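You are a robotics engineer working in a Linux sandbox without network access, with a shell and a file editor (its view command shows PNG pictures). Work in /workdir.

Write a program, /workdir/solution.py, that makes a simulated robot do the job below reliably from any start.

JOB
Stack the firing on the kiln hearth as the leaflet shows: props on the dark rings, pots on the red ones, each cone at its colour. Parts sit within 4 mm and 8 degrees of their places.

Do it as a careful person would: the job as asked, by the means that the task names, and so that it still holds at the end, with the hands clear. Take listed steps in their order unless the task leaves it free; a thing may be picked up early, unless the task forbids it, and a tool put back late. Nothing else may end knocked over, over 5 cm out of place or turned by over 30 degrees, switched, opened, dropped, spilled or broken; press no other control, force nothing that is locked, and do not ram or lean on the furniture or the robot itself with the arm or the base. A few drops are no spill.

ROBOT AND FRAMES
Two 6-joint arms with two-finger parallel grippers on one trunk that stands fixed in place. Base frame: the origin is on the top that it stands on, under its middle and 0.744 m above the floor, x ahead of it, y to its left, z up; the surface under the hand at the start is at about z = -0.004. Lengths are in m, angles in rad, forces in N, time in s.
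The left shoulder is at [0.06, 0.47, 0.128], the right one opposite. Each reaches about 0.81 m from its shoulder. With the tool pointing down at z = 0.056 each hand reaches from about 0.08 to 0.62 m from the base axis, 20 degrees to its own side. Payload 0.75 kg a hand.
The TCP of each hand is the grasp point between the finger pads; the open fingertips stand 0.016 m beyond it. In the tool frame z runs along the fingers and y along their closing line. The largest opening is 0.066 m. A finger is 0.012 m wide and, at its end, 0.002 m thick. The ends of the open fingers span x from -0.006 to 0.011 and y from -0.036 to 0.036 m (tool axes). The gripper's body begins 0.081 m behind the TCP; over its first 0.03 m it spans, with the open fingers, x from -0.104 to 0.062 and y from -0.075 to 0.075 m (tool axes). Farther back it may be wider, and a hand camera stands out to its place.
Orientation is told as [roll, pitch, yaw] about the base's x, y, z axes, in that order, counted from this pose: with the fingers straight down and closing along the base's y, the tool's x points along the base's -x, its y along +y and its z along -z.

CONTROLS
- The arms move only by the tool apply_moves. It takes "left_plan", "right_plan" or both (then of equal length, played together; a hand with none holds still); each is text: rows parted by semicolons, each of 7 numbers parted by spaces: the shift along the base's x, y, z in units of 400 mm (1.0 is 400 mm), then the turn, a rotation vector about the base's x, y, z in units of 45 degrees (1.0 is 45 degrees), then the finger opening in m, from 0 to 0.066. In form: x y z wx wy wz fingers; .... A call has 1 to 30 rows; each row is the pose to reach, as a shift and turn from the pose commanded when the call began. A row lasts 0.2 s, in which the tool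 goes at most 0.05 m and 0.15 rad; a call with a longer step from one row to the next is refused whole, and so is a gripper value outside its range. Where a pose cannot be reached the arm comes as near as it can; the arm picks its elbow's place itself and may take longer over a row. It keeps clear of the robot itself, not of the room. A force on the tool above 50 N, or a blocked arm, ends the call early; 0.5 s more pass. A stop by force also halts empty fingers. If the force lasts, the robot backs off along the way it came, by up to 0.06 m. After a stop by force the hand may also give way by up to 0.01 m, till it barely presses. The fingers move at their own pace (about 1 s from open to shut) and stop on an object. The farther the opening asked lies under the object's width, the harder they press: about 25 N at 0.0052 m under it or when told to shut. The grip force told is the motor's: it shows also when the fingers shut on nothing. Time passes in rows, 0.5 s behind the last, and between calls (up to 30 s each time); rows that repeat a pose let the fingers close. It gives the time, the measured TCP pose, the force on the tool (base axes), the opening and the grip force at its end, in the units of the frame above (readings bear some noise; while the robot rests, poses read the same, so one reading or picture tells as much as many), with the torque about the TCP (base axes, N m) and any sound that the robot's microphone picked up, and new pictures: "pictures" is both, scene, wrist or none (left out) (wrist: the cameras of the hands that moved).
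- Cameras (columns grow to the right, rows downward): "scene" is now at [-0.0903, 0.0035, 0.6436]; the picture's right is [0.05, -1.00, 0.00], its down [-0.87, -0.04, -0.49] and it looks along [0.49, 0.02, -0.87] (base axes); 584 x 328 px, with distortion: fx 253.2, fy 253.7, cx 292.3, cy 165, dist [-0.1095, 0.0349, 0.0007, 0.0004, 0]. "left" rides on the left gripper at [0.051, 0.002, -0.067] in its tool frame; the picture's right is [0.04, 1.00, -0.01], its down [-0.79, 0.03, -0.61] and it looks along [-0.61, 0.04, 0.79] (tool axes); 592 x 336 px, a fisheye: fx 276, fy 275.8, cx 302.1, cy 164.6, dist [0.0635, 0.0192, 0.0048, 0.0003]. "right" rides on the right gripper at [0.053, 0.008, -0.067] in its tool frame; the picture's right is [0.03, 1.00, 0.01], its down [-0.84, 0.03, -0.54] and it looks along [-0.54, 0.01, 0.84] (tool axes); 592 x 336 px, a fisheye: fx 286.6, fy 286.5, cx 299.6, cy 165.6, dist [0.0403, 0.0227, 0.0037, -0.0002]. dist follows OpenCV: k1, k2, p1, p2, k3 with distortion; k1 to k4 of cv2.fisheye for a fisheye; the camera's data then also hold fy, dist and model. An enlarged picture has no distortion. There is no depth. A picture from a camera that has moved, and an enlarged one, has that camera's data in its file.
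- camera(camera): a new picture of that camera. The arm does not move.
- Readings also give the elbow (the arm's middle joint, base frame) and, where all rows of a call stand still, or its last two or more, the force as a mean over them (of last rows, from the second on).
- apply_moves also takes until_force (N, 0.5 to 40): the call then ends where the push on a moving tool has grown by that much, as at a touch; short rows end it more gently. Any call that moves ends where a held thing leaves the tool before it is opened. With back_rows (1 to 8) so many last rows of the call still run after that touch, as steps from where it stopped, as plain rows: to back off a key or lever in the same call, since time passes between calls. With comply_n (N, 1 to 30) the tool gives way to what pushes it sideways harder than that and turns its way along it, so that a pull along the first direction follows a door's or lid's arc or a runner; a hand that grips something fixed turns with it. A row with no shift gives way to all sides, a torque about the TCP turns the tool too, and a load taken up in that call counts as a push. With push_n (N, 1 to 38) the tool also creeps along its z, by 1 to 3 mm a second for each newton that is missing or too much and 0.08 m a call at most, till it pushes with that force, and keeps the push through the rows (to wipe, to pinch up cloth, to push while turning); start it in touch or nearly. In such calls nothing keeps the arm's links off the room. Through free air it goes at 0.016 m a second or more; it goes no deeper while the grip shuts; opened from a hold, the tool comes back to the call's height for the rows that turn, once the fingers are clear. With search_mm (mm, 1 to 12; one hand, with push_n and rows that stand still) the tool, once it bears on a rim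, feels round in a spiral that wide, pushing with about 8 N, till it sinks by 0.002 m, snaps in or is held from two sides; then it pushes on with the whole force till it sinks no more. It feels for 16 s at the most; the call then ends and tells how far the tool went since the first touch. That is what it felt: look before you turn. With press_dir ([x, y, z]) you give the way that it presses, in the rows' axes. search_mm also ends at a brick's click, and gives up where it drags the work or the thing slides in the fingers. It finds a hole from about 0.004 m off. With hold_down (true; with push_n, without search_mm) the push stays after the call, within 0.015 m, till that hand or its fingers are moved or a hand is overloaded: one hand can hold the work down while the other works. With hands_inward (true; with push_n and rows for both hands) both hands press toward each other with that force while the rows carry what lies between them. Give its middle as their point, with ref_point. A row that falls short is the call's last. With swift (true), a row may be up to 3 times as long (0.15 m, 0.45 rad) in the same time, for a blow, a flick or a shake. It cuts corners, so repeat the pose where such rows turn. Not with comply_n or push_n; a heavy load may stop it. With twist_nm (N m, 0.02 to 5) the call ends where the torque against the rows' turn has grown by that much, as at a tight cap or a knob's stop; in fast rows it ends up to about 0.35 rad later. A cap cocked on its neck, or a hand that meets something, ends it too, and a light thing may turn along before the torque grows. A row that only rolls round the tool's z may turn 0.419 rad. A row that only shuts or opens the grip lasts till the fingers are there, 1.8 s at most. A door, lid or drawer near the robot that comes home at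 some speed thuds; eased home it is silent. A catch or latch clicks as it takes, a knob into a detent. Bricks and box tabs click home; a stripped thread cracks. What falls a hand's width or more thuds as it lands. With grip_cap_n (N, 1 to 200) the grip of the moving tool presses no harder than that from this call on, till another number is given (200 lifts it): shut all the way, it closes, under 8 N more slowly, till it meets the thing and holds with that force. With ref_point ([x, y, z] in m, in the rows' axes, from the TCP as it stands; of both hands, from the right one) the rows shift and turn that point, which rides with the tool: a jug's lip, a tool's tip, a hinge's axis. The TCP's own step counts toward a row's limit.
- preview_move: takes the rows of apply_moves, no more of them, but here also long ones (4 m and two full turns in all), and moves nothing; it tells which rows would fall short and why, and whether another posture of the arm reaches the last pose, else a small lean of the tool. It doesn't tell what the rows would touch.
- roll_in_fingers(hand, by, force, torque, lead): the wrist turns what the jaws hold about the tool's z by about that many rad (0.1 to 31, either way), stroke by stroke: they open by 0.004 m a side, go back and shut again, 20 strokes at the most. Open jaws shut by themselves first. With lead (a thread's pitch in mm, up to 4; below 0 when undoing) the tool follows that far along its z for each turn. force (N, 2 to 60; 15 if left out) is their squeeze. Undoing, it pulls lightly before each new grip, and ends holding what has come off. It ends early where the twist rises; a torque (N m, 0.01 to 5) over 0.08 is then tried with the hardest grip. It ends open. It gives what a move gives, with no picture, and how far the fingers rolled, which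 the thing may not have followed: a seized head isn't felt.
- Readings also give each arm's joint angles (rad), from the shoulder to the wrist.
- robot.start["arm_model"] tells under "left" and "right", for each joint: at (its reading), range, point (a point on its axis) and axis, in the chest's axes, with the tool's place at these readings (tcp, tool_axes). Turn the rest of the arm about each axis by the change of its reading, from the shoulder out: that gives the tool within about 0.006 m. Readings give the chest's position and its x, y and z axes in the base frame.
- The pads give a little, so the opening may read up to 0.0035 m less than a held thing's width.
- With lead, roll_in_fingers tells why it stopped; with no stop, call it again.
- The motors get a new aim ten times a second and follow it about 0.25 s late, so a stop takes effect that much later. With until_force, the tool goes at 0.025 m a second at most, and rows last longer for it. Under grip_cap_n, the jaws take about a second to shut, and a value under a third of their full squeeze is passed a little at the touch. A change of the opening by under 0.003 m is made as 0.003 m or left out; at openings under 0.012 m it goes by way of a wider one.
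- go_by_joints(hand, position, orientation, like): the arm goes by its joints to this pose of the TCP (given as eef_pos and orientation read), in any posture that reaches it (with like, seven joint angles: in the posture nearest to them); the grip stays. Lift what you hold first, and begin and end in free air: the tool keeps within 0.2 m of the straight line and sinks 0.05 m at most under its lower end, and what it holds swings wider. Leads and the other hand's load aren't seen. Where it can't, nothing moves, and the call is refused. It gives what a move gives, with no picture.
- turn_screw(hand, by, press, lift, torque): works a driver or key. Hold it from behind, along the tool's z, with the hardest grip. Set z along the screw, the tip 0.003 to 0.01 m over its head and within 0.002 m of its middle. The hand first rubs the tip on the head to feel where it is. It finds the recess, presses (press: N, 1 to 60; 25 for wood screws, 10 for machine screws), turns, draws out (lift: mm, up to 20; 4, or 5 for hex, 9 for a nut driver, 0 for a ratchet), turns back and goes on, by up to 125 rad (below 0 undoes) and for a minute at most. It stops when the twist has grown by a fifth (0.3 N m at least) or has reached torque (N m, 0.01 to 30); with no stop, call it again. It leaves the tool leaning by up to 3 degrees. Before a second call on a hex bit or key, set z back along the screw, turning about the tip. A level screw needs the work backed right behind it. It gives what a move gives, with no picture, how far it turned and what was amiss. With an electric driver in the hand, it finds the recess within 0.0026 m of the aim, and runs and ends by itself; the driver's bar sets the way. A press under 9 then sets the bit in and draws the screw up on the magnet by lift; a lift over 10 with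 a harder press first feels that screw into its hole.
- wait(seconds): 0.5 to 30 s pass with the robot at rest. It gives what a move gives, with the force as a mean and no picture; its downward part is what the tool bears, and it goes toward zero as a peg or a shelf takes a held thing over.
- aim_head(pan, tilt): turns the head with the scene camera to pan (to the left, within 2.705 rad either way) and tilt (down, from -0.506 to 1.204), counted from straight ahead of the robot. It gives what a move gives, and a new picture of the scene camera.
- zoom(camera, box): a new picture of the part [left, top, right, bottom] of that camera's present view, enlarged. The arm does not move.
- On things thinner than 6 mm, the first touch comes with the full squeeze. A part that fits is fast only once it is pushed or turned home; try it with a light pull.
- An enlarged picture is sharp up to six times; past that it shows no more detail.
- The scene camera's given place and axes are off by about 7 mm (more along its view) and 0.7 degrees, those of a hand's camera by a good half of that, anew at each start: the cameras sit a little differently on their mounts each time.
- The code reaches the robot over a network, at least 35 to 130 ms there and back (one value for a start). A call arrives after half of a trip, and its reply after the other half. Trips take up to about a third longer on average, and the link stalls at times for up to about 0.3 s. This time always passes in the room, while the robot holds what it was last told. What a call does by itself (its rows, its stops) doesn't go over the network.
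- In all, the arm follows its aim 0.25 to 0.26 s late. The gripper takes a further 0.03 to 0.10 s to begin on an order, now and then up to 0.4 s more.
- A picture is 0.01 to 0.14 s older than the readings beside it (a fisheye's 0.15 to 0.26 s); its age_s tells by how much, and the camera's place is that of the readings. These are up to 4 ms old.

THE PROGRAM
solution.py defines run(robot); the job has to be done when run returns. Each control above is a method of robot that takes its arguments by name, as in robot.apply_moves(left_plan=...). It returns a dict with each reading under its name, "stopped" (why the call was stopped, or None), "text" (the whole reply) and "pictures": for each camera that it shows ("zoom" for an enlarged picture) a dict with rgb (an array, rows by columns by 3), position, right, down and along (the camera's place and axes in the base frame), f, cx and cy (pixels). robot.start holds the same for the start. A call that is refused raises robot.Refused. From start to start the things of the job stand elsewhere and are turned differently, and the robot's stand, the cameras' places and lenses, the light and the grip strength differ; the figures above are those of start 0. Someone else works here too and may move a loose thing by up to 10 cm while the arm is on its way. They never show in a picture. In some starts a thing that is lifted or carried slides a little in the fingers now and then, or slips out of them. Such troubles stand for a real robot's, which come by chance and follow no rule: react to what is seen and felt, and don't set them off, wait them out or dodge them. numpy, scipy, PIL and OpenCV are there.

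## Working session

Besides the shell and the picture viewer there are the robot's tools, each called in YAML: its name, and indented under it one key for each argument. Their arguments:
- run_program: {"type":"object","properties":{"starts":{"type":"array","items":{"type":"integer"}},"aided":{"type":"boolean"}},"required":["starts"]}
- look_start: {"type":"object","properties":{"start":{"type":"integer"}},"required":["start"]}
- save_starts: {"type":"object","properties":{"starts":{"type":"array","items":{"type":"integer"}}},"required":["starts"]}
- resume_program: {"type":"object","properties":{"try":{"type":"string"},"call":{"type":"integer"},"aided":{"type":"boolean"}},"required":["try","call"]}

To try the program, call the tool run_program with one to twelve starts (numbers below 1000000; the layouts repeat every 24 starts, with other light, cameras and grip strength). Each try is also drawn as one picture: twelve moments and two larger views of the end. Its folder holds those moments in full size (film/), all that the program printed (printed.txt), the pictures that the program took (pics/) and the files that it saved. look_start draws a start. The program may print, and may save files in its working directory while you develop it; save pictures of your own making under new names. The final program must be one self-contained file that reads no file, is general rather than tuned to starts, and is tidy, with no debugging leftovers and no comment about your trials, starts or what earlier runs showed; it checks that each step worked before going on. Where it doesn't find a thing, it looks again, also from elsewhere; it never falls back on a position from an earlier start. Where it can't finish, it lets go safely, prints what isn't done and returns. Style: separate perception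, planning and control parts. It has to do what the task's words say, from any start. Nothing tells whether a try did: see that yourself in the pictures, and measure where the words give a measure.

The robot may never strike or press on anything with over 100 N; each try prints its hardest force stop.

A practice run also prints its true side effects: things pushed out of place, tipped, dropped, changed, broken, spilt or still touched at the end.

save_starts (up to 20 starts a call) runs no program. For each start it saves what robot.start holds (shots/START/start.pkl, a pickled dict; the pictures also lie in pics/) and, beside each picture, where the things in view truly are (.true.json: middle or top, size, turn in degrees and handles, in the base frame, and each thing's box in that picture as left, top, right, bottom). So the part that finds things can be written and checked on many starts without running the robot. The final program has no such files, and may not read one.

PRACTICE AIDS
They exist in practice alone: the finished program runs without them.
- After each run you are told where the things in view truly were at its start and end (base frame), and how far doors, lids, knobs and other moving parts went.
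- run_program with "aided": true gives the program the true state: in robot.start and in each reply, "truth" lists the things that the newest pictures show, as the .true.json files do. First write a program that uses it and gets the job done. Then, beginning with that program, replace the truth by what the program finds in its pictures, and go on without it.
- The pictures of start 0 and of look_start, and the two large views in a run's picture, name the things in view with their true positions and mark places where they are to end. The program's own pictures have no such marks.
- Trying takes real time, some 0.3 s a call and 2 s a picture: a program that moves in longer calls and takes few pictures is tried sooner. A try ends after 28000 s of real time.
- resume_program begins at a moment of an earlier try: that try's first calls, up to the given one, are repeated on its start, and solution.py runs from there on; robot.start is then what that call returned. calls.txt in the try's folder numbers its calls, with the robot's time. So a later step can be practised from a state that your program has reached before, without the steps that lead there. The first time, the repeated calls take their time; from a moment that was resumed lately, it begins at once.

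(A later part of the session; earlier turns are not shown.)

```bash
cd /workdir && cat src/40_control.py src/50_job.py
```

```text
# ======================================================================================
# Control: the cameras and the arms
# ======================================================================================

ROW_SHIFT, ROW_TURN, CALL_ROWS, CALL_TURN = 0.04, 0.115, 30, 2.0


def camera_pose(picture):
    axes = np.array([picture['right'], picture['down'], picture['along']]).T
    return pose(picture['position'], Rotation.from_matrix(axes).as_matrix())


class Camera:
    """Takes enlarged pictures, as these have no distortion."""

    def __init__(self, robot, name):
        self.robot, self.name, self.lens = robot, name, robot.start['pictures'][name]

    def pixels(self, slopes):
        """Where rays, given as x / z and y / z, lie in the camera's plain picture."""
        lens, radius = self.lens, length(slopes)[:, None] + 1e-9
        angle = np.arctan(radius) if lens['model'] == 'fisheye' else radius
        bent = angle * (1 + lens['dist'][0] * angle ** 2 + lens['dist'][1] * angle ** 4)
        return slopes * bent / radius * [lens['f'], lens['fy']] + [lens['cx'], lens['cy']]

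    def zoom(self, centre, half):
        """A view that reaches about so far to either side of a ray, with the camera's pose as read."""
        size = np.array(self.lens['rgb'].shape[1::-1])
        left, middle, right = self.pixels(np.array(centre) + [[-half, 0], [0, 0], [half, 0]])
        row = np.clip(middle[1], 20, size[1] - 20)
        rise = min(row, size[1] - row, (right[0] - left[0]) * size[1] / size[0] / 2)
        box = [np.clip(left[0], 0, size[0] - 40), row - rise, np.clip(right[0], 40, size[0]), row + rise]
        picture = self.robot.zoom(camera=self.name, box=[round(edge) for edge in box])['pictures']['zoom']
        return View(picture['rgb'], picture['f'], (picture['cx'], picture['cy']), camera_pose(picture))

    def frame(self, camera, points, margin, aspect=1.0):
        """A view of points and a margin around them, from a known camera pose."""
        local = apply(inverse(camera), points)
        depth = np.maximum(local[:, 2:], 0.04)
        low, high = ((local[:, :2] - margin) / depth).min(0), ((local[:, :2] + margin) / depth).max(0)
        low, high = np.clip([low, high], -1.4, 1.4)
        view = self.zoom((low + high) / 2, max(*(high - low) * [1, aspect] / 2, 0.15))
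        view.camera = camera
        return view


class Head:
    """The scene camera, which is aimed at the table once and then stays."""

    def __init__(self, robot):
        robot.aim_head(pan=0.0, tilt=1.08)
        self.camera = Camera(robot, 'scene')
        self.pose = camera_pose(robot.camera(camera='scene')['pictures']['scene'])
        self.downward = inverse(self.pose) @ pose(self.pose[:3, 3], LOOKING_DOWN)

    def survey(self):
        """The whole table in one sharp view, as if the camera looked straight down."""
        tiles = [self.camera.zoom(centre, 0.34) for centre in product((-0.55, 0, 0.55), (-0.36, 0, 0.34))]
        for tile in tiles:
            tile.camera = self.pose
        x, y, z = self.pose[:3, 3]
        return merge(tiles, self.pose @ self.downward, 750, np.array([y - 0.7, x - 0.85]) / z,
                     np.array([y + 0.66, x + 0.1]) / z)

    def look(self, points, margin):
        return self.camera.frame(self.pose, points, margin, 1.8)


class Arm:
    """One arm with its gripper and its camera.

    Friction leaves each joint short of its command, on the side that it comes from. So the
    commands lead by that lag, and what remains of it after a move is remembered for the next."""

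    def __init__(self, robot, name, side):
        self.robot, self.name, self.side, self.state = robot, name, side, robot.start
        self.nominal = self.linkage = Linkage(pose((0.06, side * 0.47, 0.128)))
        self.rest = pose((0.3, side * 0.5, 0.28), pointing(0, 0))
        self.camera, self.white = Camera(robot, name), None
        self.mount = inverse(self.reading) @ camera_pose(self.camera.lens)
        self.command, self.opening = self.reading, WIDEST
        self.rising, self.lag_errors = np.zeros(6, int), np.zeros((2, 6))

    @property
    def reading(self):
        rotation = Rotation.from_euler('xyz', self.state[f'{self.name}_orientation']).as_matrix()
        return pose(self.state[f'{self.name}_eef_pos'], rotation @ pointing(0, 0))

    @property
    def angles(self):
        return self.nominal.angles(self.reading)

    @property
    def hand(self):
        """Where the hand truly is."""
        return self.linkage.hand(self.angles)

    @property
    def gap(self):
        return self.state[f'{self.name}_opening']

    def look(self, points, margin):
        return self.camera.frame(self.hand @ self.mount, points, margin)

    def send(self, commands):
        """Play rows of joint commands, in as many calls as it takes."""
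        hands = self.nominal.hand(np.array(commands))
        while len(hands):
            steps = step_between(self.command, hands[:CALL_ROWS])
            steps = steps[np.maximum.accumulate(length(steps[:, 3:])) < CALL_TURN]
            rows = np.c_[steps[:, :3] / 0.4, steps[:, 3:] / (45 * DEG), np.full(len(steps), self.opening)]
            plan = '; '.join(' '.join(f'{value:.6f}' for value in row) for row in rows)
            self.state = self.robot.apply_moves(**{f'{self.name}_plan': plan})
            self.command, hands = hands[len(steps) - 1], hands[len(steps):]
            if self.state['stopped']:
                self.command = self.reading
                raise Trouble(f'the {self.name} arm was stopped: {self.state["stopped"]}')

    def eased(self, start, goal, pace=1.0):
        """Rows of joint angles that start and end gently."""
        hands = self.nominal.hand(np.linspace(start, goal, 21))
        rates = 20 * step_between(hands[:-1], hands[1:])
        rows = max(length(rates[:, :3]).max() / ROW_SHIFT, length(rates[:, 3:]).max() / ROW_TURN) / pace
        ticks = np.arange(int(np.ceil(rows + min(2.5, 2.5 * rows + 0.5)))) + 0.5
        speeds = np.minimum(np.minimum(ticks, ticks[::-1]) / 2.5, 1)
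        return start + np.r_[0, np.cumsum(speeds) / speeds.sum(), 1][:, None] * (goal - start)

    def lag(self, path):
        """By how much the readings will exceed the commands along a path."""
        shoulder, forearm = path[:, 1], path[:, 1] + path[:, 2]
        weight = 0.459 * np.sin(shoulder + 0.196) + 0.3 * np.sin(forearm) + 0.084 * np.sin(forearm + path[:, 4])
        falling = np.array([2.3, 8, 12, 2.8, 4.5, 4.5]) + np.outer(weight, [0, 61, 0, 0, 0, 0])
        rising = np.array([-2.7, -6, -3, -2.4, -3, -3.5]) + np.outer(weight, [0, 20, 0, 0, 0, 0])
        return np.where(self.rising, rising, falling) / 1000 + self.lag_errors[self.rising, range(6)]

    def glide(self, goal, pace=1.0, free=True):
        """Move the joints together to a goal; free tells that nothing is touched on the way."""
        start = self.angles
        moving = np.abs(goal - start) * LEVERS > 0.25 * MM
        self.rising = np.where(moving, goal > start, self.rising)
        path = self.eased(start, goal, pace)
        self.send(np.where(moving, path - self.lag(path), self.nominal.angles(self.command)))
        if free:
            errors = self.lag_errors[self.rising, range(6)] + 0.8 * moving * (self.angles - goal)
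            self.lag_errors[self.rising, range(6)] = np.clip(errors, -0.03, 0.03)

    def reach(self, hand, tolerance, tries=5):
        """Bring the hand to a pose nearby, correcting until it is within a tolerance."""
        goal = self.linkage.angles(hand)
        if leeway(goal) < -0.05 or np.abs(goal - self.angles).max() > 1:
            raise Trouble(f'the {self.name} hand cannot get there')
        for _ in range(tries):
            self.glide(goal, 0.4)
            if length(self.hand[:3, 3] - hand[:3, 3]) < tolerance:
                return
        if length(self.hand[:3, 3] - hand[:3, 3]) > tolerance + 4 * MM:
            raise Trouble(f'the {self.name} hand is held up')

    def spread(self, opening):
        """Move the fingers alone."""
        self.opening = min(opening, WIDEST)
        self.send([self.nominal.angles(self.command)] * 3)

    def withdraw(self):
        """Go to the rest pose from any pose in free air."""
        angles = np.delete(self.state[f'{self.name}_joint angles'], 2) * [-self.side, 1, 1, -self.side, 1, -self.side]
        if angles[2] < 0.3:
            # With the wrist at its stop, an overstretched elbow can only bend the right way.
            cocked = np.r_[angles[:4], 2.21, angles[5]]
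            self.send(self.eased(angles, cocked, 0.3))
            self.send(self.eased(cocked, np.r_[cocked[0], cocked[1] - 0.3, 0.7, cocked[3:]], 0.4))
        self.state = self.robot.go_by_joints(hand=self.name, position=self.rest[:3, 3].tolist(), orientation=[0, 0, 0])
        self.command = self.rest
        if length(self.reading[:3, 3] - self.rest[:3, 3]) > 0.03:
            self.command = self.reading
            raise Trouble(f'the {self.name} arm did not get to its rest')
# ======================================================================================
# The job
# ======================================================================================

# Where the left hand looks at the hearth from: yaw, distance, height and lean.
VANTAGES = [(-2.0, 0.3, 0.2, 0.3), (-1.6, 0.12, 0.17, -0.1), (-1.2, 0.3, 0.16, 0.55), (-0.6, 0.1, 0.15, 0.0),
            (0.1, 0.12, 0.16, 0.2), (-0.3, 0.15, 0.25, 0.5), (-2.7, 0.05, 0.24, -0.15)]


def outline_points(things):
    return np.concatenate([apply(thing.pose, thing.shape.hull) for thing in things])


class Job:
    def __init__(self, robot):
        self.robot, self.world = robot, None
        self.arms = [Arm(robot, 'left', 1), Arm(robot, 'right', -1)]

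    def prepare(self):
        for arm in self.arms:
            arm.withdraw()
        self.head = Head(self.robot)
        view = self.head.survey()
        self.world = World(view)
        self.planner = Planner(self.world, self.arms)
        sightings, mounts = {}, {}
        for arm in self.arms:
            sightings[arm], mounts[arm] = self.sight(arm)
        models, hearth, scale = calibrate(self.world, self.arms, sightings, mounts)
        for arm, model in zip(self.arms, models):
            arm.linkage, arm.mount = model
        self.head.pose = self.world.rescale(hearth, scale)(view.camera @ inverse(self.head.downward))

    def sight(self, arm):
        """Look at the hearth from several sides with a hand's camera."""
        hearth, sightings, mounts, whites = self.world.hearth, [], [], []
        for yaw, *stance in VANTAGES:
            hand = self.planner.vantage(arm, hearth.middle, arm.side * yaw, *stance)
            if hand is None:
                continue
            self.travel(arm, hand)
            view = arm.camera.zoom((0, -0.1), 1.0)
            fingers = fingers_at(inverse(arm.mount), arm.gap)
            view.camera, support = locate_camera(view, [hearth] + self.world.parts,
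                                                 [(finger.shape, finger.pose) for finger in fingers], 0.22)
            mounts.append(locate_mount(view, arm.mount, arm.gap))
            if support > 0.5:
                sightings.append(Sighting(arm.angles, inverse(hearth.pose) @ view.camera))
                whites.append(Finder(view, screens=fingers_at(view.camera @ inverse(arm.mount), arm.gap)).colour(hearth))
        self.travel(arm, arm.rest)
        if len(sightings) < 3:
            raise Trouble(f'the {arm.name} camera does not make out the hearth')
        arm.white = np.median([white for white in whites if white is not None], 0)
        return sightings, [mount for mount in mounts if mount is not None]

    def travel(self, arm, hand, part=None, grip=None):
        load = None if part is None else apply(inverse(grip), np.r_[part.shape.hull[::1 + len(part.shape.hull) // 40], part.shape.skin])
        for angles in self.planner.route(arm, hand, max(arm.opening, arm.gap), load, [part]):
            arm.glide(angles)

    def hand_finder(self, arm, points, margin, *sought):
        screens = self.world.besides(*sought) + fingers_at(arm.hand, arm.gap)
        return Finder(arm.look(points, margin), arm.white, screens)

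    def check_hold(self, arm, part):
        if not -5 * MM < arm.gap - self.planner.width(part) < 4 * MM:
            raise Trouble(f'the {part.kind.name} is not in the fingers')

    def pick(self, arm, part, grip):
        """Take a part up; returns the hand's pose in its frame."""
        arm.opening = self.planner.opening(part)
        self.travel(arm, backed(part.pose @ grip, STAND_OFF))
        seen = part
        for distance, reach in ((0.4 * STAND_OFF, 0.012), (0, 0.004)):
            finder = self.hand_finder(arm, outline_points([seen]), 0.02, part)
            seen = finder.near([seen], reach, 1.5 * MM, 0.005)
            if seen.score < 0.5:
                raise Trouble(f'the {part.kind.name} is not where it was')
            arm.reach(backed(seen.pose @ grip, distance), MM + distance / 20)
        held = inverse(arm.hand) @ seen.pose
        arm.spread(0)
        self.check_hold(arm, part)
        held[1, 3] = 0
        arm.reach(shifted(arm.hand, HOVER * UP), 3 * MM)
        self.check_hold(arm, part)
        return inverse(held)

    def inspect(self, arm, part, grip, goal, base):
        """Look at a held part over its goal; returns the grip and the goal as they are seen."""
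        part.pose = arm.hand @ inverse(grip)
        points = outline_points([part, replace(part, pose=goal)] + ([base] if base and base.kind in SMALL_KINDS else []))
        finder = self.hand_finder(arm, points, 0.025, part)
        seen = finder.near([part], 6 * MM, MM, 0.05, free=True)
        if seen.score < 0.5:
            raise Trouble(f'the {part.kind.name} is not to be seen in the fingers')
        part.pose = seen.pose
        if base:
            finder = Finder(finder.view, None, self.world.besides(base) + fingers_at(arm.hand, arm.gap))
            motion, _ = finder.displacement([base], goal[:3, 3], 3 * MM, MM, 0.01)
            goal = motion @ goal
        return inverse(seen.pose) @ arm.hand, goal

    def place(self, arm, part, grip, goal, base):
        depth = {HOLDER: HOLDER_TOP - SOCKET_FLOOR, JAR: LID_PLUG}.get(base and base.kind, 0) * MM * self.world.scale
        tolerance = 0.4 * MM if part.kind in CONES and base else 0.8 * MM if base else 3 * MM
        goal = self.planner.release(arm, part, grip, goal)
        self.travel(arm, shifted(goal @ grip, HOVER * UP), part, grip)
        for attempt in range(5):
            self.check_hold(arm, part)
            grip, aim = self.inspect(arm, part, grip, goal, base)
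            if attempt and length(part.pose[:2, 3] - aim[:2, 3]) < tolerance * (1 + attempt / 3):
                arm.glide(arm.linkage.angles(shifted(aim @ grip, -1.5 * MM * UP)), 0.1, free=False)
                if arm.hand[2, 3] - (aim @ grip)[2, 3] < 2.5 * MM:
                    break
            arm.reach(shifted(aim @ grip, (depth + 3 * MM) * UP), tolerance, 7)
        else:
            raise Trouble(f'the {part.kind.name} does not go into its place')
        part.pose = goal
        arm.spread(self.planner.opening(part))
        hand = arm.hand
        for distance in (0.3 * STAND_OFF, STAND_OFF):
            arm.glide(arm.linkage.angles(backed(hand, distance)), 0.4)

    def carry_out(self, move):
        grip = self.pick(move.arm, move.part, move.grip)
        self.place(move.arm, move.part, grip, move.goal, move.seat and self.world.base(move.seat))
        self.travel(move.arm, move.arm.rest)

    def review(self, parts):
        view = self.head.look(outline_points(parts), 0.03)
        self.world.revise(view, self.world.white, parts)

    def unfilled(self, step):
        return [seat for seat in step if (np.array(self.world.misfit(seat)) > (2.8 * MM, 5 * DEG)).any()]

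    def stack(self):
        for step in self.world.steps:
            for _ in range(6 + 3 * len(step)):
                seats = self.unfilled(step)
                if not seats:
                    break
                move = self.planner.rescue(seats) or self.planner.next_move(seats)
                self.carry_out(move)
                self.review([move.part])
            else:
                raise Trouble(f'the {step[0].kind.name} would not stay in its place')


def run(robot):
    job = Job(robot)
    job.prepare()
    job.stack()
```

```bash
cd /workdir && cat src/22_world.py src/23_calibration.py src/30_planning.py
```

```text
class Trouble(Exception):
    """A step did not work out."""


class World:
    """What is known of the table and of the things on it."""

    def __init__(self, view):
        """Take stock from a view of the whole table; this also corrects the view's camera."""
        self.hearth, self.scale = find_hearth(view)
        if self.hearth.score < FOUND:
            raise Trouble('the hearth is not to be seen')
        level_camera(view, [self.hearth])
        self.shapes = {kind: kind.build(self.scale) for kind in (HEARTH,) + SHELVES + SMALL_KINDS}
        self.white = Finder(view).colour(self.hearth)
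        self.backdrop = np.median(view.features[view.rgb.any(-1)], 0) - self.white
        self.leaflet, self.parts = find_leaflet(view, self.hearth), []
        self.discover(view, self.white)
        level_camera(view, [self.hearth] + [part for part in self.parts
                                            if part.kind not in SHELVES and part.score > 0.8])
        self.revise(view, self.white)
        self.discover(view, self.white)
        self.steps = leaflet_steps()
        self.seats = [seat for step in self.steps for seat in step]
        self.rack = [replace(part, pose=upright(*apply(part.pose, (0, side * 0.03, 0))[:2], self.table + 5 * MM,
                                                yaw_of(part.pose)))
                     for part in self.parts if part.kind in SHELVES for side in SIDES]

    @property
    def table(self):
        return self.hearth.pose[2, 3]

    def besides(self, *excluded):
        return [thing for thing in [self.hearth, self.leaflet] + self.parts + ROBOT_BODY if thing not in excluded]

    def base(self, seat):
        """The thing that bears a seat, or will do so."""
        return self.hearth if seat.base is None else self.occupant(seat.base) or self.phantom(seat.base)

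    def goal(self, seat):
        return self.base(seat).pose @ pose(np.array(seat.offset) * MM * self.scale)

    def phantom(self, seat):
        return Thing(seat.kind, self.shapes[seat.kind], self.goal(seat))

    def occupant(self, seat):
        """The part of the right kind that is at or about a seat, or None."""
        place = self.goal(seat)[:3, 3]
        return next((part for part in self.parts
                     if part.kind is seat.kind and length(part.pose[:3, 3] - place) < 0.03), None)

    def misfit(self, seat):
        """By how far, and by what angle, the part at a seat is off."""
        part = self.occupant(seat)
        if part is None:
            return np.inf, np.inf
        step = step_between(self.goal(seat), part.pose)
        return length(step[:3]), tilt_of(part.pose) if part.kind.round else length(step[3:])

    def loose(self):
        seated = [self.occupant(seat) for seat in self.seats]
        return [part for part in self.parts if part not in seated]

    def seat_for(self, part):
        return next(seat for seat in self.seats if seat.kind is part.kind and self.occupant(seat) in (None, part))

    def to_come(self, seat):
        """What will have been added to the stack by the time of a seat's step."""
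        return [self.phantom(other) for other in self.seats[:self.seats.index(seat)]
                if other.kind is not seat.kind and not self.occupant(other)]

    def missing(self):
        """How many parts of each kind are not known."""
        counts = {kind: kind.count - sum(part.kind is kind for part in self.parts) for kind in SHELVES + SMALL_KINDS}
        return {kind: count for kind, count in counts.items() if count > 0}

    def discover(self, view, white, screens=()):
        """Add the missing parts that a view shows."""
        for kind in self.missing():
            if kind in SHELVES:
                guesses = standing(kind, self.shapes[kind], (0.35, 0), self.table + 0.01)
                shelf = Finder(view, white, screens).shelf(guesses, 0.55)
                self.parts += [shelf] if shelf.score > FOUND else []
        finder, finds = Finder(view, white, self.besides() + list(screens)), []
        for kind, count in self.missing().items():
            if kind not in SHELVES:
                finds += self.search(finder, kind, count)
        for find in sorted(finds, key=lambda thing: -thing.score):
            if find.kind in self.missing() and not any(overlap(find, thing) for thing in self.besides()):
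                find = Finder(view, white, self.besides() + list(screens)).refine(find, 2 * MM, 0)
                self.parts += [find] if find.score > FOUND else []

    def search(self, finder, kind, count):
        """Candidates for small parts of one kind."""
        shape, finds = self.shapes[kind], []
        for point in finder.seeds(kind, self.table, self.table + shape.height / 2, self.backdrop, 3 * count + 8):
            guesses = standing(kind, shape, point, self.table)
            if not any(overlap(guesses[0], part) for part in self.parts):
                finds.append(finder.near(guesses, shape.extent, 0))
        return [find for find in finds if find.score > 0.4]

    def revise(self, view, white, parts=None):
        """Correct the places of parts from a view, and forget those that are gone."""
        for part in list(self.parts if parts is None else parts):
            finder = Finder(view, white, self.besides(part))
            if finder.outline(part).exposure < 0.45:
                continue
            seen = finder.shelf([part], 8 * MM) if part.kind in SHELVES else best(
                [finder.refine(part, 2 * MM, 0), finder.near([part], 8 * MM, 0)])
            if seen.score > FOUND:
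                part.pose, part.score = seen.pose, seen.score
            else:
                self.parts.remove(part)

    def rescale(self, hearth_pose, scale):
        """Move and stretch everything with the hearth; returns what this does to any pose."""
        stretch, to_hearth = scale / self.scale, inverse(self.hearth.pose)

        def carry(matrix):
            local = to_hearth @ matrix
            return hearth_pose @ pose(local[:3, 3] * stretch, local[:3, :3])

        self.scale, self.shapes = scale, {kind: kind.build(scale) for kind in self.shapes}
        for thing in self.besides(*ROBOT_BODY) + self.rack:
            thing.pose, thing.shape = carry(thing.pose), self.shapes.get(thing.kind, thing.shape)
        return carry
@dataclass
class Sighting:
    """Joint readings, and the hand camera's pose in the hearth's frame as its picture showed it."""
    angles: np.ndarray
    camera: np.ndarray


def calibrate(world, arms, sightings, mounts):
    """Find each arm's true kinematics and camera mount, and the true place and size of the hearth.

    mounts holds each camera's pose on its hand as the fingertips show it. Returns the
    (linkage, mount) of each arm, the hearth's pose and the scale."""
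    hearth_spread = [0.015, 0.015, 0.015, 0.03, 0.03]
    arm_spread = [0.02, 0.01, 0.01, 0.05, 0.05, 0.05] + [0.007, 0.007, 0.002, 0.006, 0.006] + [0.005] * 6
    spread = np.array(hearth_spread + arm_spread * len(arms))

    def unpack(values):
        values = values * spread
        models = [(Linkage(nudged(arm.nominal.shoulder, np.r_[own[6:11], 0]), own[:6]), nudged(arm.mount, own[11:]))
                  for arm, own in zip(arms, values[5:].reshape(len(arms), -1))]
        return models, nudged(world.hearth.pose, np.r_[values[:3], 0, 0, values[3]]), world.scale * (1 + values[4])

    def misses(values):
        models, hearth, scale = unpack(values)
        rows = [values]
        for arm, (linkage, mount) in zip(arms, models):
            seen = np.array([sighting.camera for sighting in sightings[arm]])
            seen = hearth @ pose(seen[:, :3, 3] * scale / world.scale, seen[:, :3, :3]) @ inverse(mount)
            hands = linkage.hand(np.array([sighting.angles for sighting in sightings[arm]]))
            rows.append(step_between(hands, seen) / ([0.6 * MM] * 3 + [0.003] * 3))
            rows += [(apply(inverse(shown), PINCH) - apply(inverse(mount), PINCH)) / [0.3 * MM, 0.3 * MM, 1.5 * MM]
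                     for shown in mounts[arm]]
        return np.concatenate([np.ravel(row) for row in rows])

    return unpack(least_squares(misses, least_squares(misses, np.zeros(len(spread)), loss='soft_l1').x,
                                loss='cauchy', f_scale=3).x)
# ======================================================================================
# Planning: grips, routes and the choice of the next move
# ======================================================================================

LEANS = np.array([-40, -30, -20, -10, 0, 10, 20, 30, 40, 48]) * DEG
HOVER, STAND_OFF, ROOMY = 0.02, 0.065, 0.025


def backed(hand, distance):
    return hand @ pose(-distance * UP)


def clearance(poses, balls, things, cap=ROOMY):
    """For each pose, how near the balls (x, y, z, radius) that ride on it come to any thing."""
    points, least = apply_each(poses, balls[:, :3]), np.full((len(poses), len(balls)), cap)
    radii, slack = np.broadcast_to(balls[:, 3], least.shape), cap + balls[:, 3].max()
    low, high = points.min((0, 1)), points.max((0, 1))
    for thing in things:
        corners = apply(thing.pose, thing.shape.hull)
        bounds = corners.min(0) - slack, corners.max(0) + slack
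        if (bounds[0] < high).all() and (bounds[1] > low).all():
            near = np.ones(least.shape, bool)
            for axis in range(3):
                near &= (points[..., axis] > bounds[0][axis]) & (points[..., axis] < bounds[1][axis])
            distances = thing.shape.distance(apply(inverse(thing.pose), points[near])) - radii[near]
            least[near] = np.minimum(least[near], distances)
    return least.min(1)


def lowest(poses, balls):
    return (apply_each(poses, balls[:, :3])[..., 2] - balls[:, 3]).min(1)


def as_balls(points):
    return np.c_[points, np.zeros(len(points))]


def finger_balls(opening):
    return as_balls(np.concatenate([points + [0, side * opening / 2, 0] for side, points in zip(SIDES, FINGER_POINTS)]))


@dataclass
class Move:
    """One arm takes a part (grip is the hand's pose in its frame) to a seat, or aside."""
    cost: float
    arm: object = None
    part: Thing = None
    grip: np.ndarray = None
    goal: np.ndarray = None
    seat: Seat = None


def cheapest(moves):
    return min(moves, key=lambda move: move.cost, default=Move(np.inf))


class Planner:
    def __init__(self, world, arms):
        self.world, self.arms = world, arms

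    def width(self, part):
        return part.kind.grip[1] * MM * self.world.scale

    def opening(self, part):
        return min(self.width(part) + 17 * MM, WIDEST)

    def grips(self, part):
        """Poses of the hand in a part's frame, by spin about the part's axis and by lean."""
        spins = np.pi / 2 + all_round(24 if part.kind.round else 2)
        heights = part.kind.grip[0] * MM * self.world.scale + 5 * MM * np.abs(np.sin(LEANS))
        return pose(np.outer(heights, UP), pointing(spins[:, None], LEANS)) @ pose(-PINCH)

    def grip_costs(self, arm, part, placements, grips, things):
        """How awkward each grip is at each placement of a part; infinite where it cannot be had."""
        hands = (np.array(placements)[:, None, None] @ grips).reshape(-1, 4, 4)
        stations = np.array([hands, shifted(hands, HOVER * UP)] + [backed(hands, STAND_OFF * k) for k in (0.45, 1)])
        angles, costs = arm.linkage.angles(stations), np.full(len(hands), np.inf)
        own = clearance(grips.reshape(-1, 4, 4), HAND_BALLS, [replace(part, pose=pose())])
        usable = (leeway(angles).min(0) > 0) & np.tile(own > 4 * MM, len(placements))
        if usable.any():
            angles, fingers = angles[:, usable], finger_balls(self.opening(part))
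            forearms, stations = arm.linkage.links(angles.reshape(-1, 6))
            tips = lowest(hands[usable], fingers).min() + (0.03 if part.kind in SHELVES else 0)
            tall = [thing for thing in things if apply(thing.pose, thing.shape.hull)[:, 2].max() > tips]
            room = np.min([clearance(stations, fingers, tall), clearance(stations, HAND_BALLS, things) - 2 * MM,
                           lowest(stations, HAND_BALLS) - self.world.table - 2 * MM,
                           clearance(forearms, FOREARM_BALLS, things)], 0).reshape(4, -1).min(0)
            lean = np.arccos(-hands[usable, 2, 2].clip(-1, 1))
            costs[usable] = np.where(room < 3 * MM, np.inf, 0.03 / np.maximum(room, MM) + (lean / 0.45) ** 2
                                     + 0.15 / (0.05 + leeway(angles).min(0)) + 0.06 * angles[0, :, 5] ** 2)
        return costs.reshape((len(placements),) + grips.shape[:-2])

    def taking(self, arm, part, placements, things):
        return self.grip_costs(arm, part, placements, self.grips(part), things)

    def putting(self, arm, part, placements, things):
        """Like taking(), but a round part may be put down turned any way."""
        costs = self.taking(arm, part, placements, things)
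        return costs.min(1, keepdims=True) if part.kind.round else costs

    def release(self, arm, part, grip, goal):
        """The goal, turned as suits the arm best for a part that is in its hand."""
        goals = goal @ pose(rotation=rot_z(all_round(48 if part.kind.round else 1)))
        costs = self.grip_costs(arm, part, goals, grip[None, None], self.world.besides(part)).ravel()
        if np.isinf(costs.min()):
            raise Trouble(f'the {part.kind.name} cannot be put down as it is held')
        return goals[costs.argmin()]

    def free_spots(self, part, avoided=()):
        """Roomy places on the table, those between the arms first."""
        grid = np.array(list(product(np.arange(0.03, 0.48, 0.015), np.arange(-0.42, 0.33, 0.015), [self.world.table + 0.01])))
        room = clearance(pose(grid), np.zeros((1, 4)), self.world.besides(part) + self.world.rack, 0.13) - part.shape.radius
        for thing in avoided:
            room[length(grid - thing.middle) < 0.14] = 0
        merit = np.where(room > 0.022, np.minimum(room, 0.06) - 0.12 * length(grid[:, :2] - (0.15, 0)), -np.inf)
        spots = []
        while len(spots) < 10 and np.isfinite(merit.max()):
            spots.append(grid[merit.argmax()])
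            merit[length(grid - spots[-1]) < 0.055] = -np.inf
        return spots

    def move_from(self, costs, arm, part, goals):
        index = np.unravel_index(costs.argmin(), costs.shape)
        return Move(costs[index], arm, part, self.grips(part)[index[1:]], goals[index[0]])

    def direct(self, part, seat):
        things, goals = self.world.besides(part), [self.world.goal(seat)]
        return replace(cheapest(
            self.move_from(self.taking(arm, part, [part.pose], things) + self.putting(arm, part, goals, things), arm, part, goals)
            for arm in self.arms), seat=seat)

    def aside(self, part, seat, avoided=()):
        """The best move to a free spot, for going on to a seat from there."""
        things = self.world.besides(part)
        later = things + self.world.to_come(seat)
        takes = {arm: self.taking(arm, part, [part.pose], things) for arm in self.arms}
        puts = {arm: self.putting(arm, part, [self.world.goal(seat)], later) for arm in self.arms}
        moves = []
        for x, y, _ in self.free_spots(part, avoided):
            goals = upright(x, y, self.world.table, all_round(1 if part.kind.round else 12))
            onward = np.min([np.full(len(goals), 50.0)] + [(self.taking(arm, part, goals, later) + put).min((1, 2))
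                             for arm, put in puts.items() if np.isfinite(put.min())], 0)
            moves += [self.move_from(take + self.putting(arm, part, goals, things) + onward[:, None, None], arm, part, goals)
                      for arm, take in takes.items() if np.isfinite(take.min())]
        return cheapest(moves)

    def least_cost(self, part, placement, things):
        return min(self.taking(arm, part, [placement], things).min() for arm in self.arms)

    def unblock(self, part):
        """A move that takes the nearest loose neighbour away from a part."""
        neighbours = [other for other in self.world.loose() if other is not part and other.kind not in SHELVES]
        for other in sorted(neighbours, key=lambda thing: length(thing.middle - part.middle)):
            if length(other.middle - part.middle) < 0.14:
                move = self.aside(other, self.world.seat_for(other), [part])
                if np.isfinite(move.cost):
                    return move
        return Move(np.inf)

    def rescue(self, step):
        """A move that takes away a part which this step would put out of reach."""
        built = self.world.besides(*self.world.loose()) + [self.world.phantom(seat) for seat in step]
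        for part in self.world.loose():
            if part.kind not in SHELVES + (step[0].kind,) and self.least_cost(part, part.pose, built) > 7:
                now = self.least_cost(part, part.pose, self.world.besides(*self.world.loose()))
                if now < self.least_cost(part, part.pose, built) - 1:
                    move = self.aside(part, self.world.seat_for(part))
                    move = move if np.isfinite(move.cost) else self.unblock(part)
                    if np.isfinite(move.cost):
                        return move
        return None

    def first_seat(self, seats):
        """The seat to fill first: the one left if the handiest is taken away again and again."""
        fixed, ghosts = self.world.besides(*self.world.loose()), {seat: self.world.phantom(seat) for seat in seats}
        while len(ghosts) > 1:
            del ghosts[min(ghosts, key=lambda seat: self.least_cost(
                ghosts[seat], ghosts[seat].pose, fixed + [ghosts[other] for other in ghosts if other is not seat]))]
        return next(iter(ghosts))

    def next_move(self, seats):
        """The next move toward filling some seats."""
        taken = [seat for seat in seats if self.world.occupant(seat)]
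        seat = taken[0] if taken else self.first_seat(seats)
        parts = [self.world.occupant(seat)] if taken else [part for part in self.world.loose() if part.kind is seat.kind]
        rivals = [seat] + [other for other in seats if other.kind is seat.kind and other is not seat]
        moves = [[self.direct(part, rival) for part in parts] for rival in rivals[:len(parts)]]
        if not moves:
            raise Trouble(f'no {seat.kind.name} is to be found')
        move = moves[0][linear_sum_assignment([[min(move.cost, 15) for move in row] for row in moves])[1][0]]
        if move.cost > 12:
            move = cheapest(moves[0] + [self.aside(part, seat) for part in parts])
        if np.isinf(move.cost):
            move = cheapest(self.unblock(part) for part in parts)
        if np.isinf(move.cost):
            raise Trouble(f'no {seat.kind.name} can be taken to its place')
        return move

    def route(self, arm, goal, opening, load=None, ignored=()):
        """Joint angles to pass, one after the other, on a clear way to a pose of the hand.

        load holds points, in the hand's frame, of what it carries."""
        ends, things = np.array([arm.hand, goal]), self.world.besides(*ignored)
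        balls = np.concatenate([HAND_BALLS, finger_balls(opening)] + ([] if load is None else [as_balls(load)]))

        def room(angles):
            forearms, hands = arm.linkage.links(angles)
            return np.array([np.minimum(clearance(hands, balls, things), clearance(forearms, FOREARM_BALLS, things)),
                             np.minimum(lowest(hands, balls) - self.world.table - 0.06, ROOMY)])

        def penalty(start, end):
            angles = np.linspace(start, end, 3 + int((np.abs(end - start) * (LEVERS + 0.08)).sum() / 0.02))
            hands, found = arm.linkage.hand(angles), room(angles)
            away = length(hands[:, None, :3, 3] - ends[:, :3, 3])
            wanted = np.minimum((at_ends[:, None] + np.array([0.15, 0.7])[:, None, None] * away).min(2), ROOMY)
            if found[0].min() < min(at_ends[0].min() - MM, 4 * MM):
                return np.inf
            return 40 * np.maximum(wanted - found - MM, 0).max()

        inward = unit((arm.linkage.shoulder[:3, 3] - ends[:, :3, 3]) * [1, 1, 0])
        vias = arm.linkage.angles(np.array([shifted(end, rise * UP + pull * way) for end, way in zip(ends, inward)
                                            for rise in (0.03, 0.06, 0.1, 0.16, 0.24) for pull in (0, 0.03, 0.1, 0.22)]))
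        vias = vias[(leeway(vias) > 0) & (room(vias)[0] > 5 * MM)]
        nodes = np.concatenate([[arm.angles, arm.linkage.angles(goal)], vias])
        at_ends, checked = room(nodes[:2]), set()
        costs = length((nodes[:, None] - nodes) * LEVERS) + 0.04
        while True:
            totals, before = dijkstra(costs, indices=0, return_predecessors=True)
            if np.isinf(totals[1]):
                raise Trouble(f'there is no clear way for the {arm.name} arm')
            path = [1]
            while path[0] != 0:
                path.insert(0, before[path[0]])
            fresh = set(zip(path, path[1:])) - checked
            if not fresh:
                return nodes[path[1:]]
            for start, end in fresh:
                costs[start, end] += penalty(nodes[start], nodes[end])
            checked |= fresh

    def vantage(self, arm, target, yaw, distance, height, lean):
        """A safe pose of the hand, about as given, from which its camera sees a point; or None."""
        hand = pose(np.r_[target[:2] - distance * rot_z(yaw)[:2, 0], height], pointing(yaw, lean))
        inward = unit((arm.linkage.shoulder[:3, 3] - hand[:3, 3]) * [1, 1, 0])
        for pull in np.arange(0, 0.25, 0.02):
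            position = hand[:3, 3] + pull * inward
            hands = pose([position], pointing(np.arctan2(*(target - position)[1::-1]), lean))
            balls = np.concatenate([HAND_BALLS, finger_balls(WIDEST)])
            if leeway(arm.linkage.angles(hands)) > 0.12 and clearance(hands, balls, self.world.besides(), 0.06) > 0.05:
                return hands[0]
        return None
```

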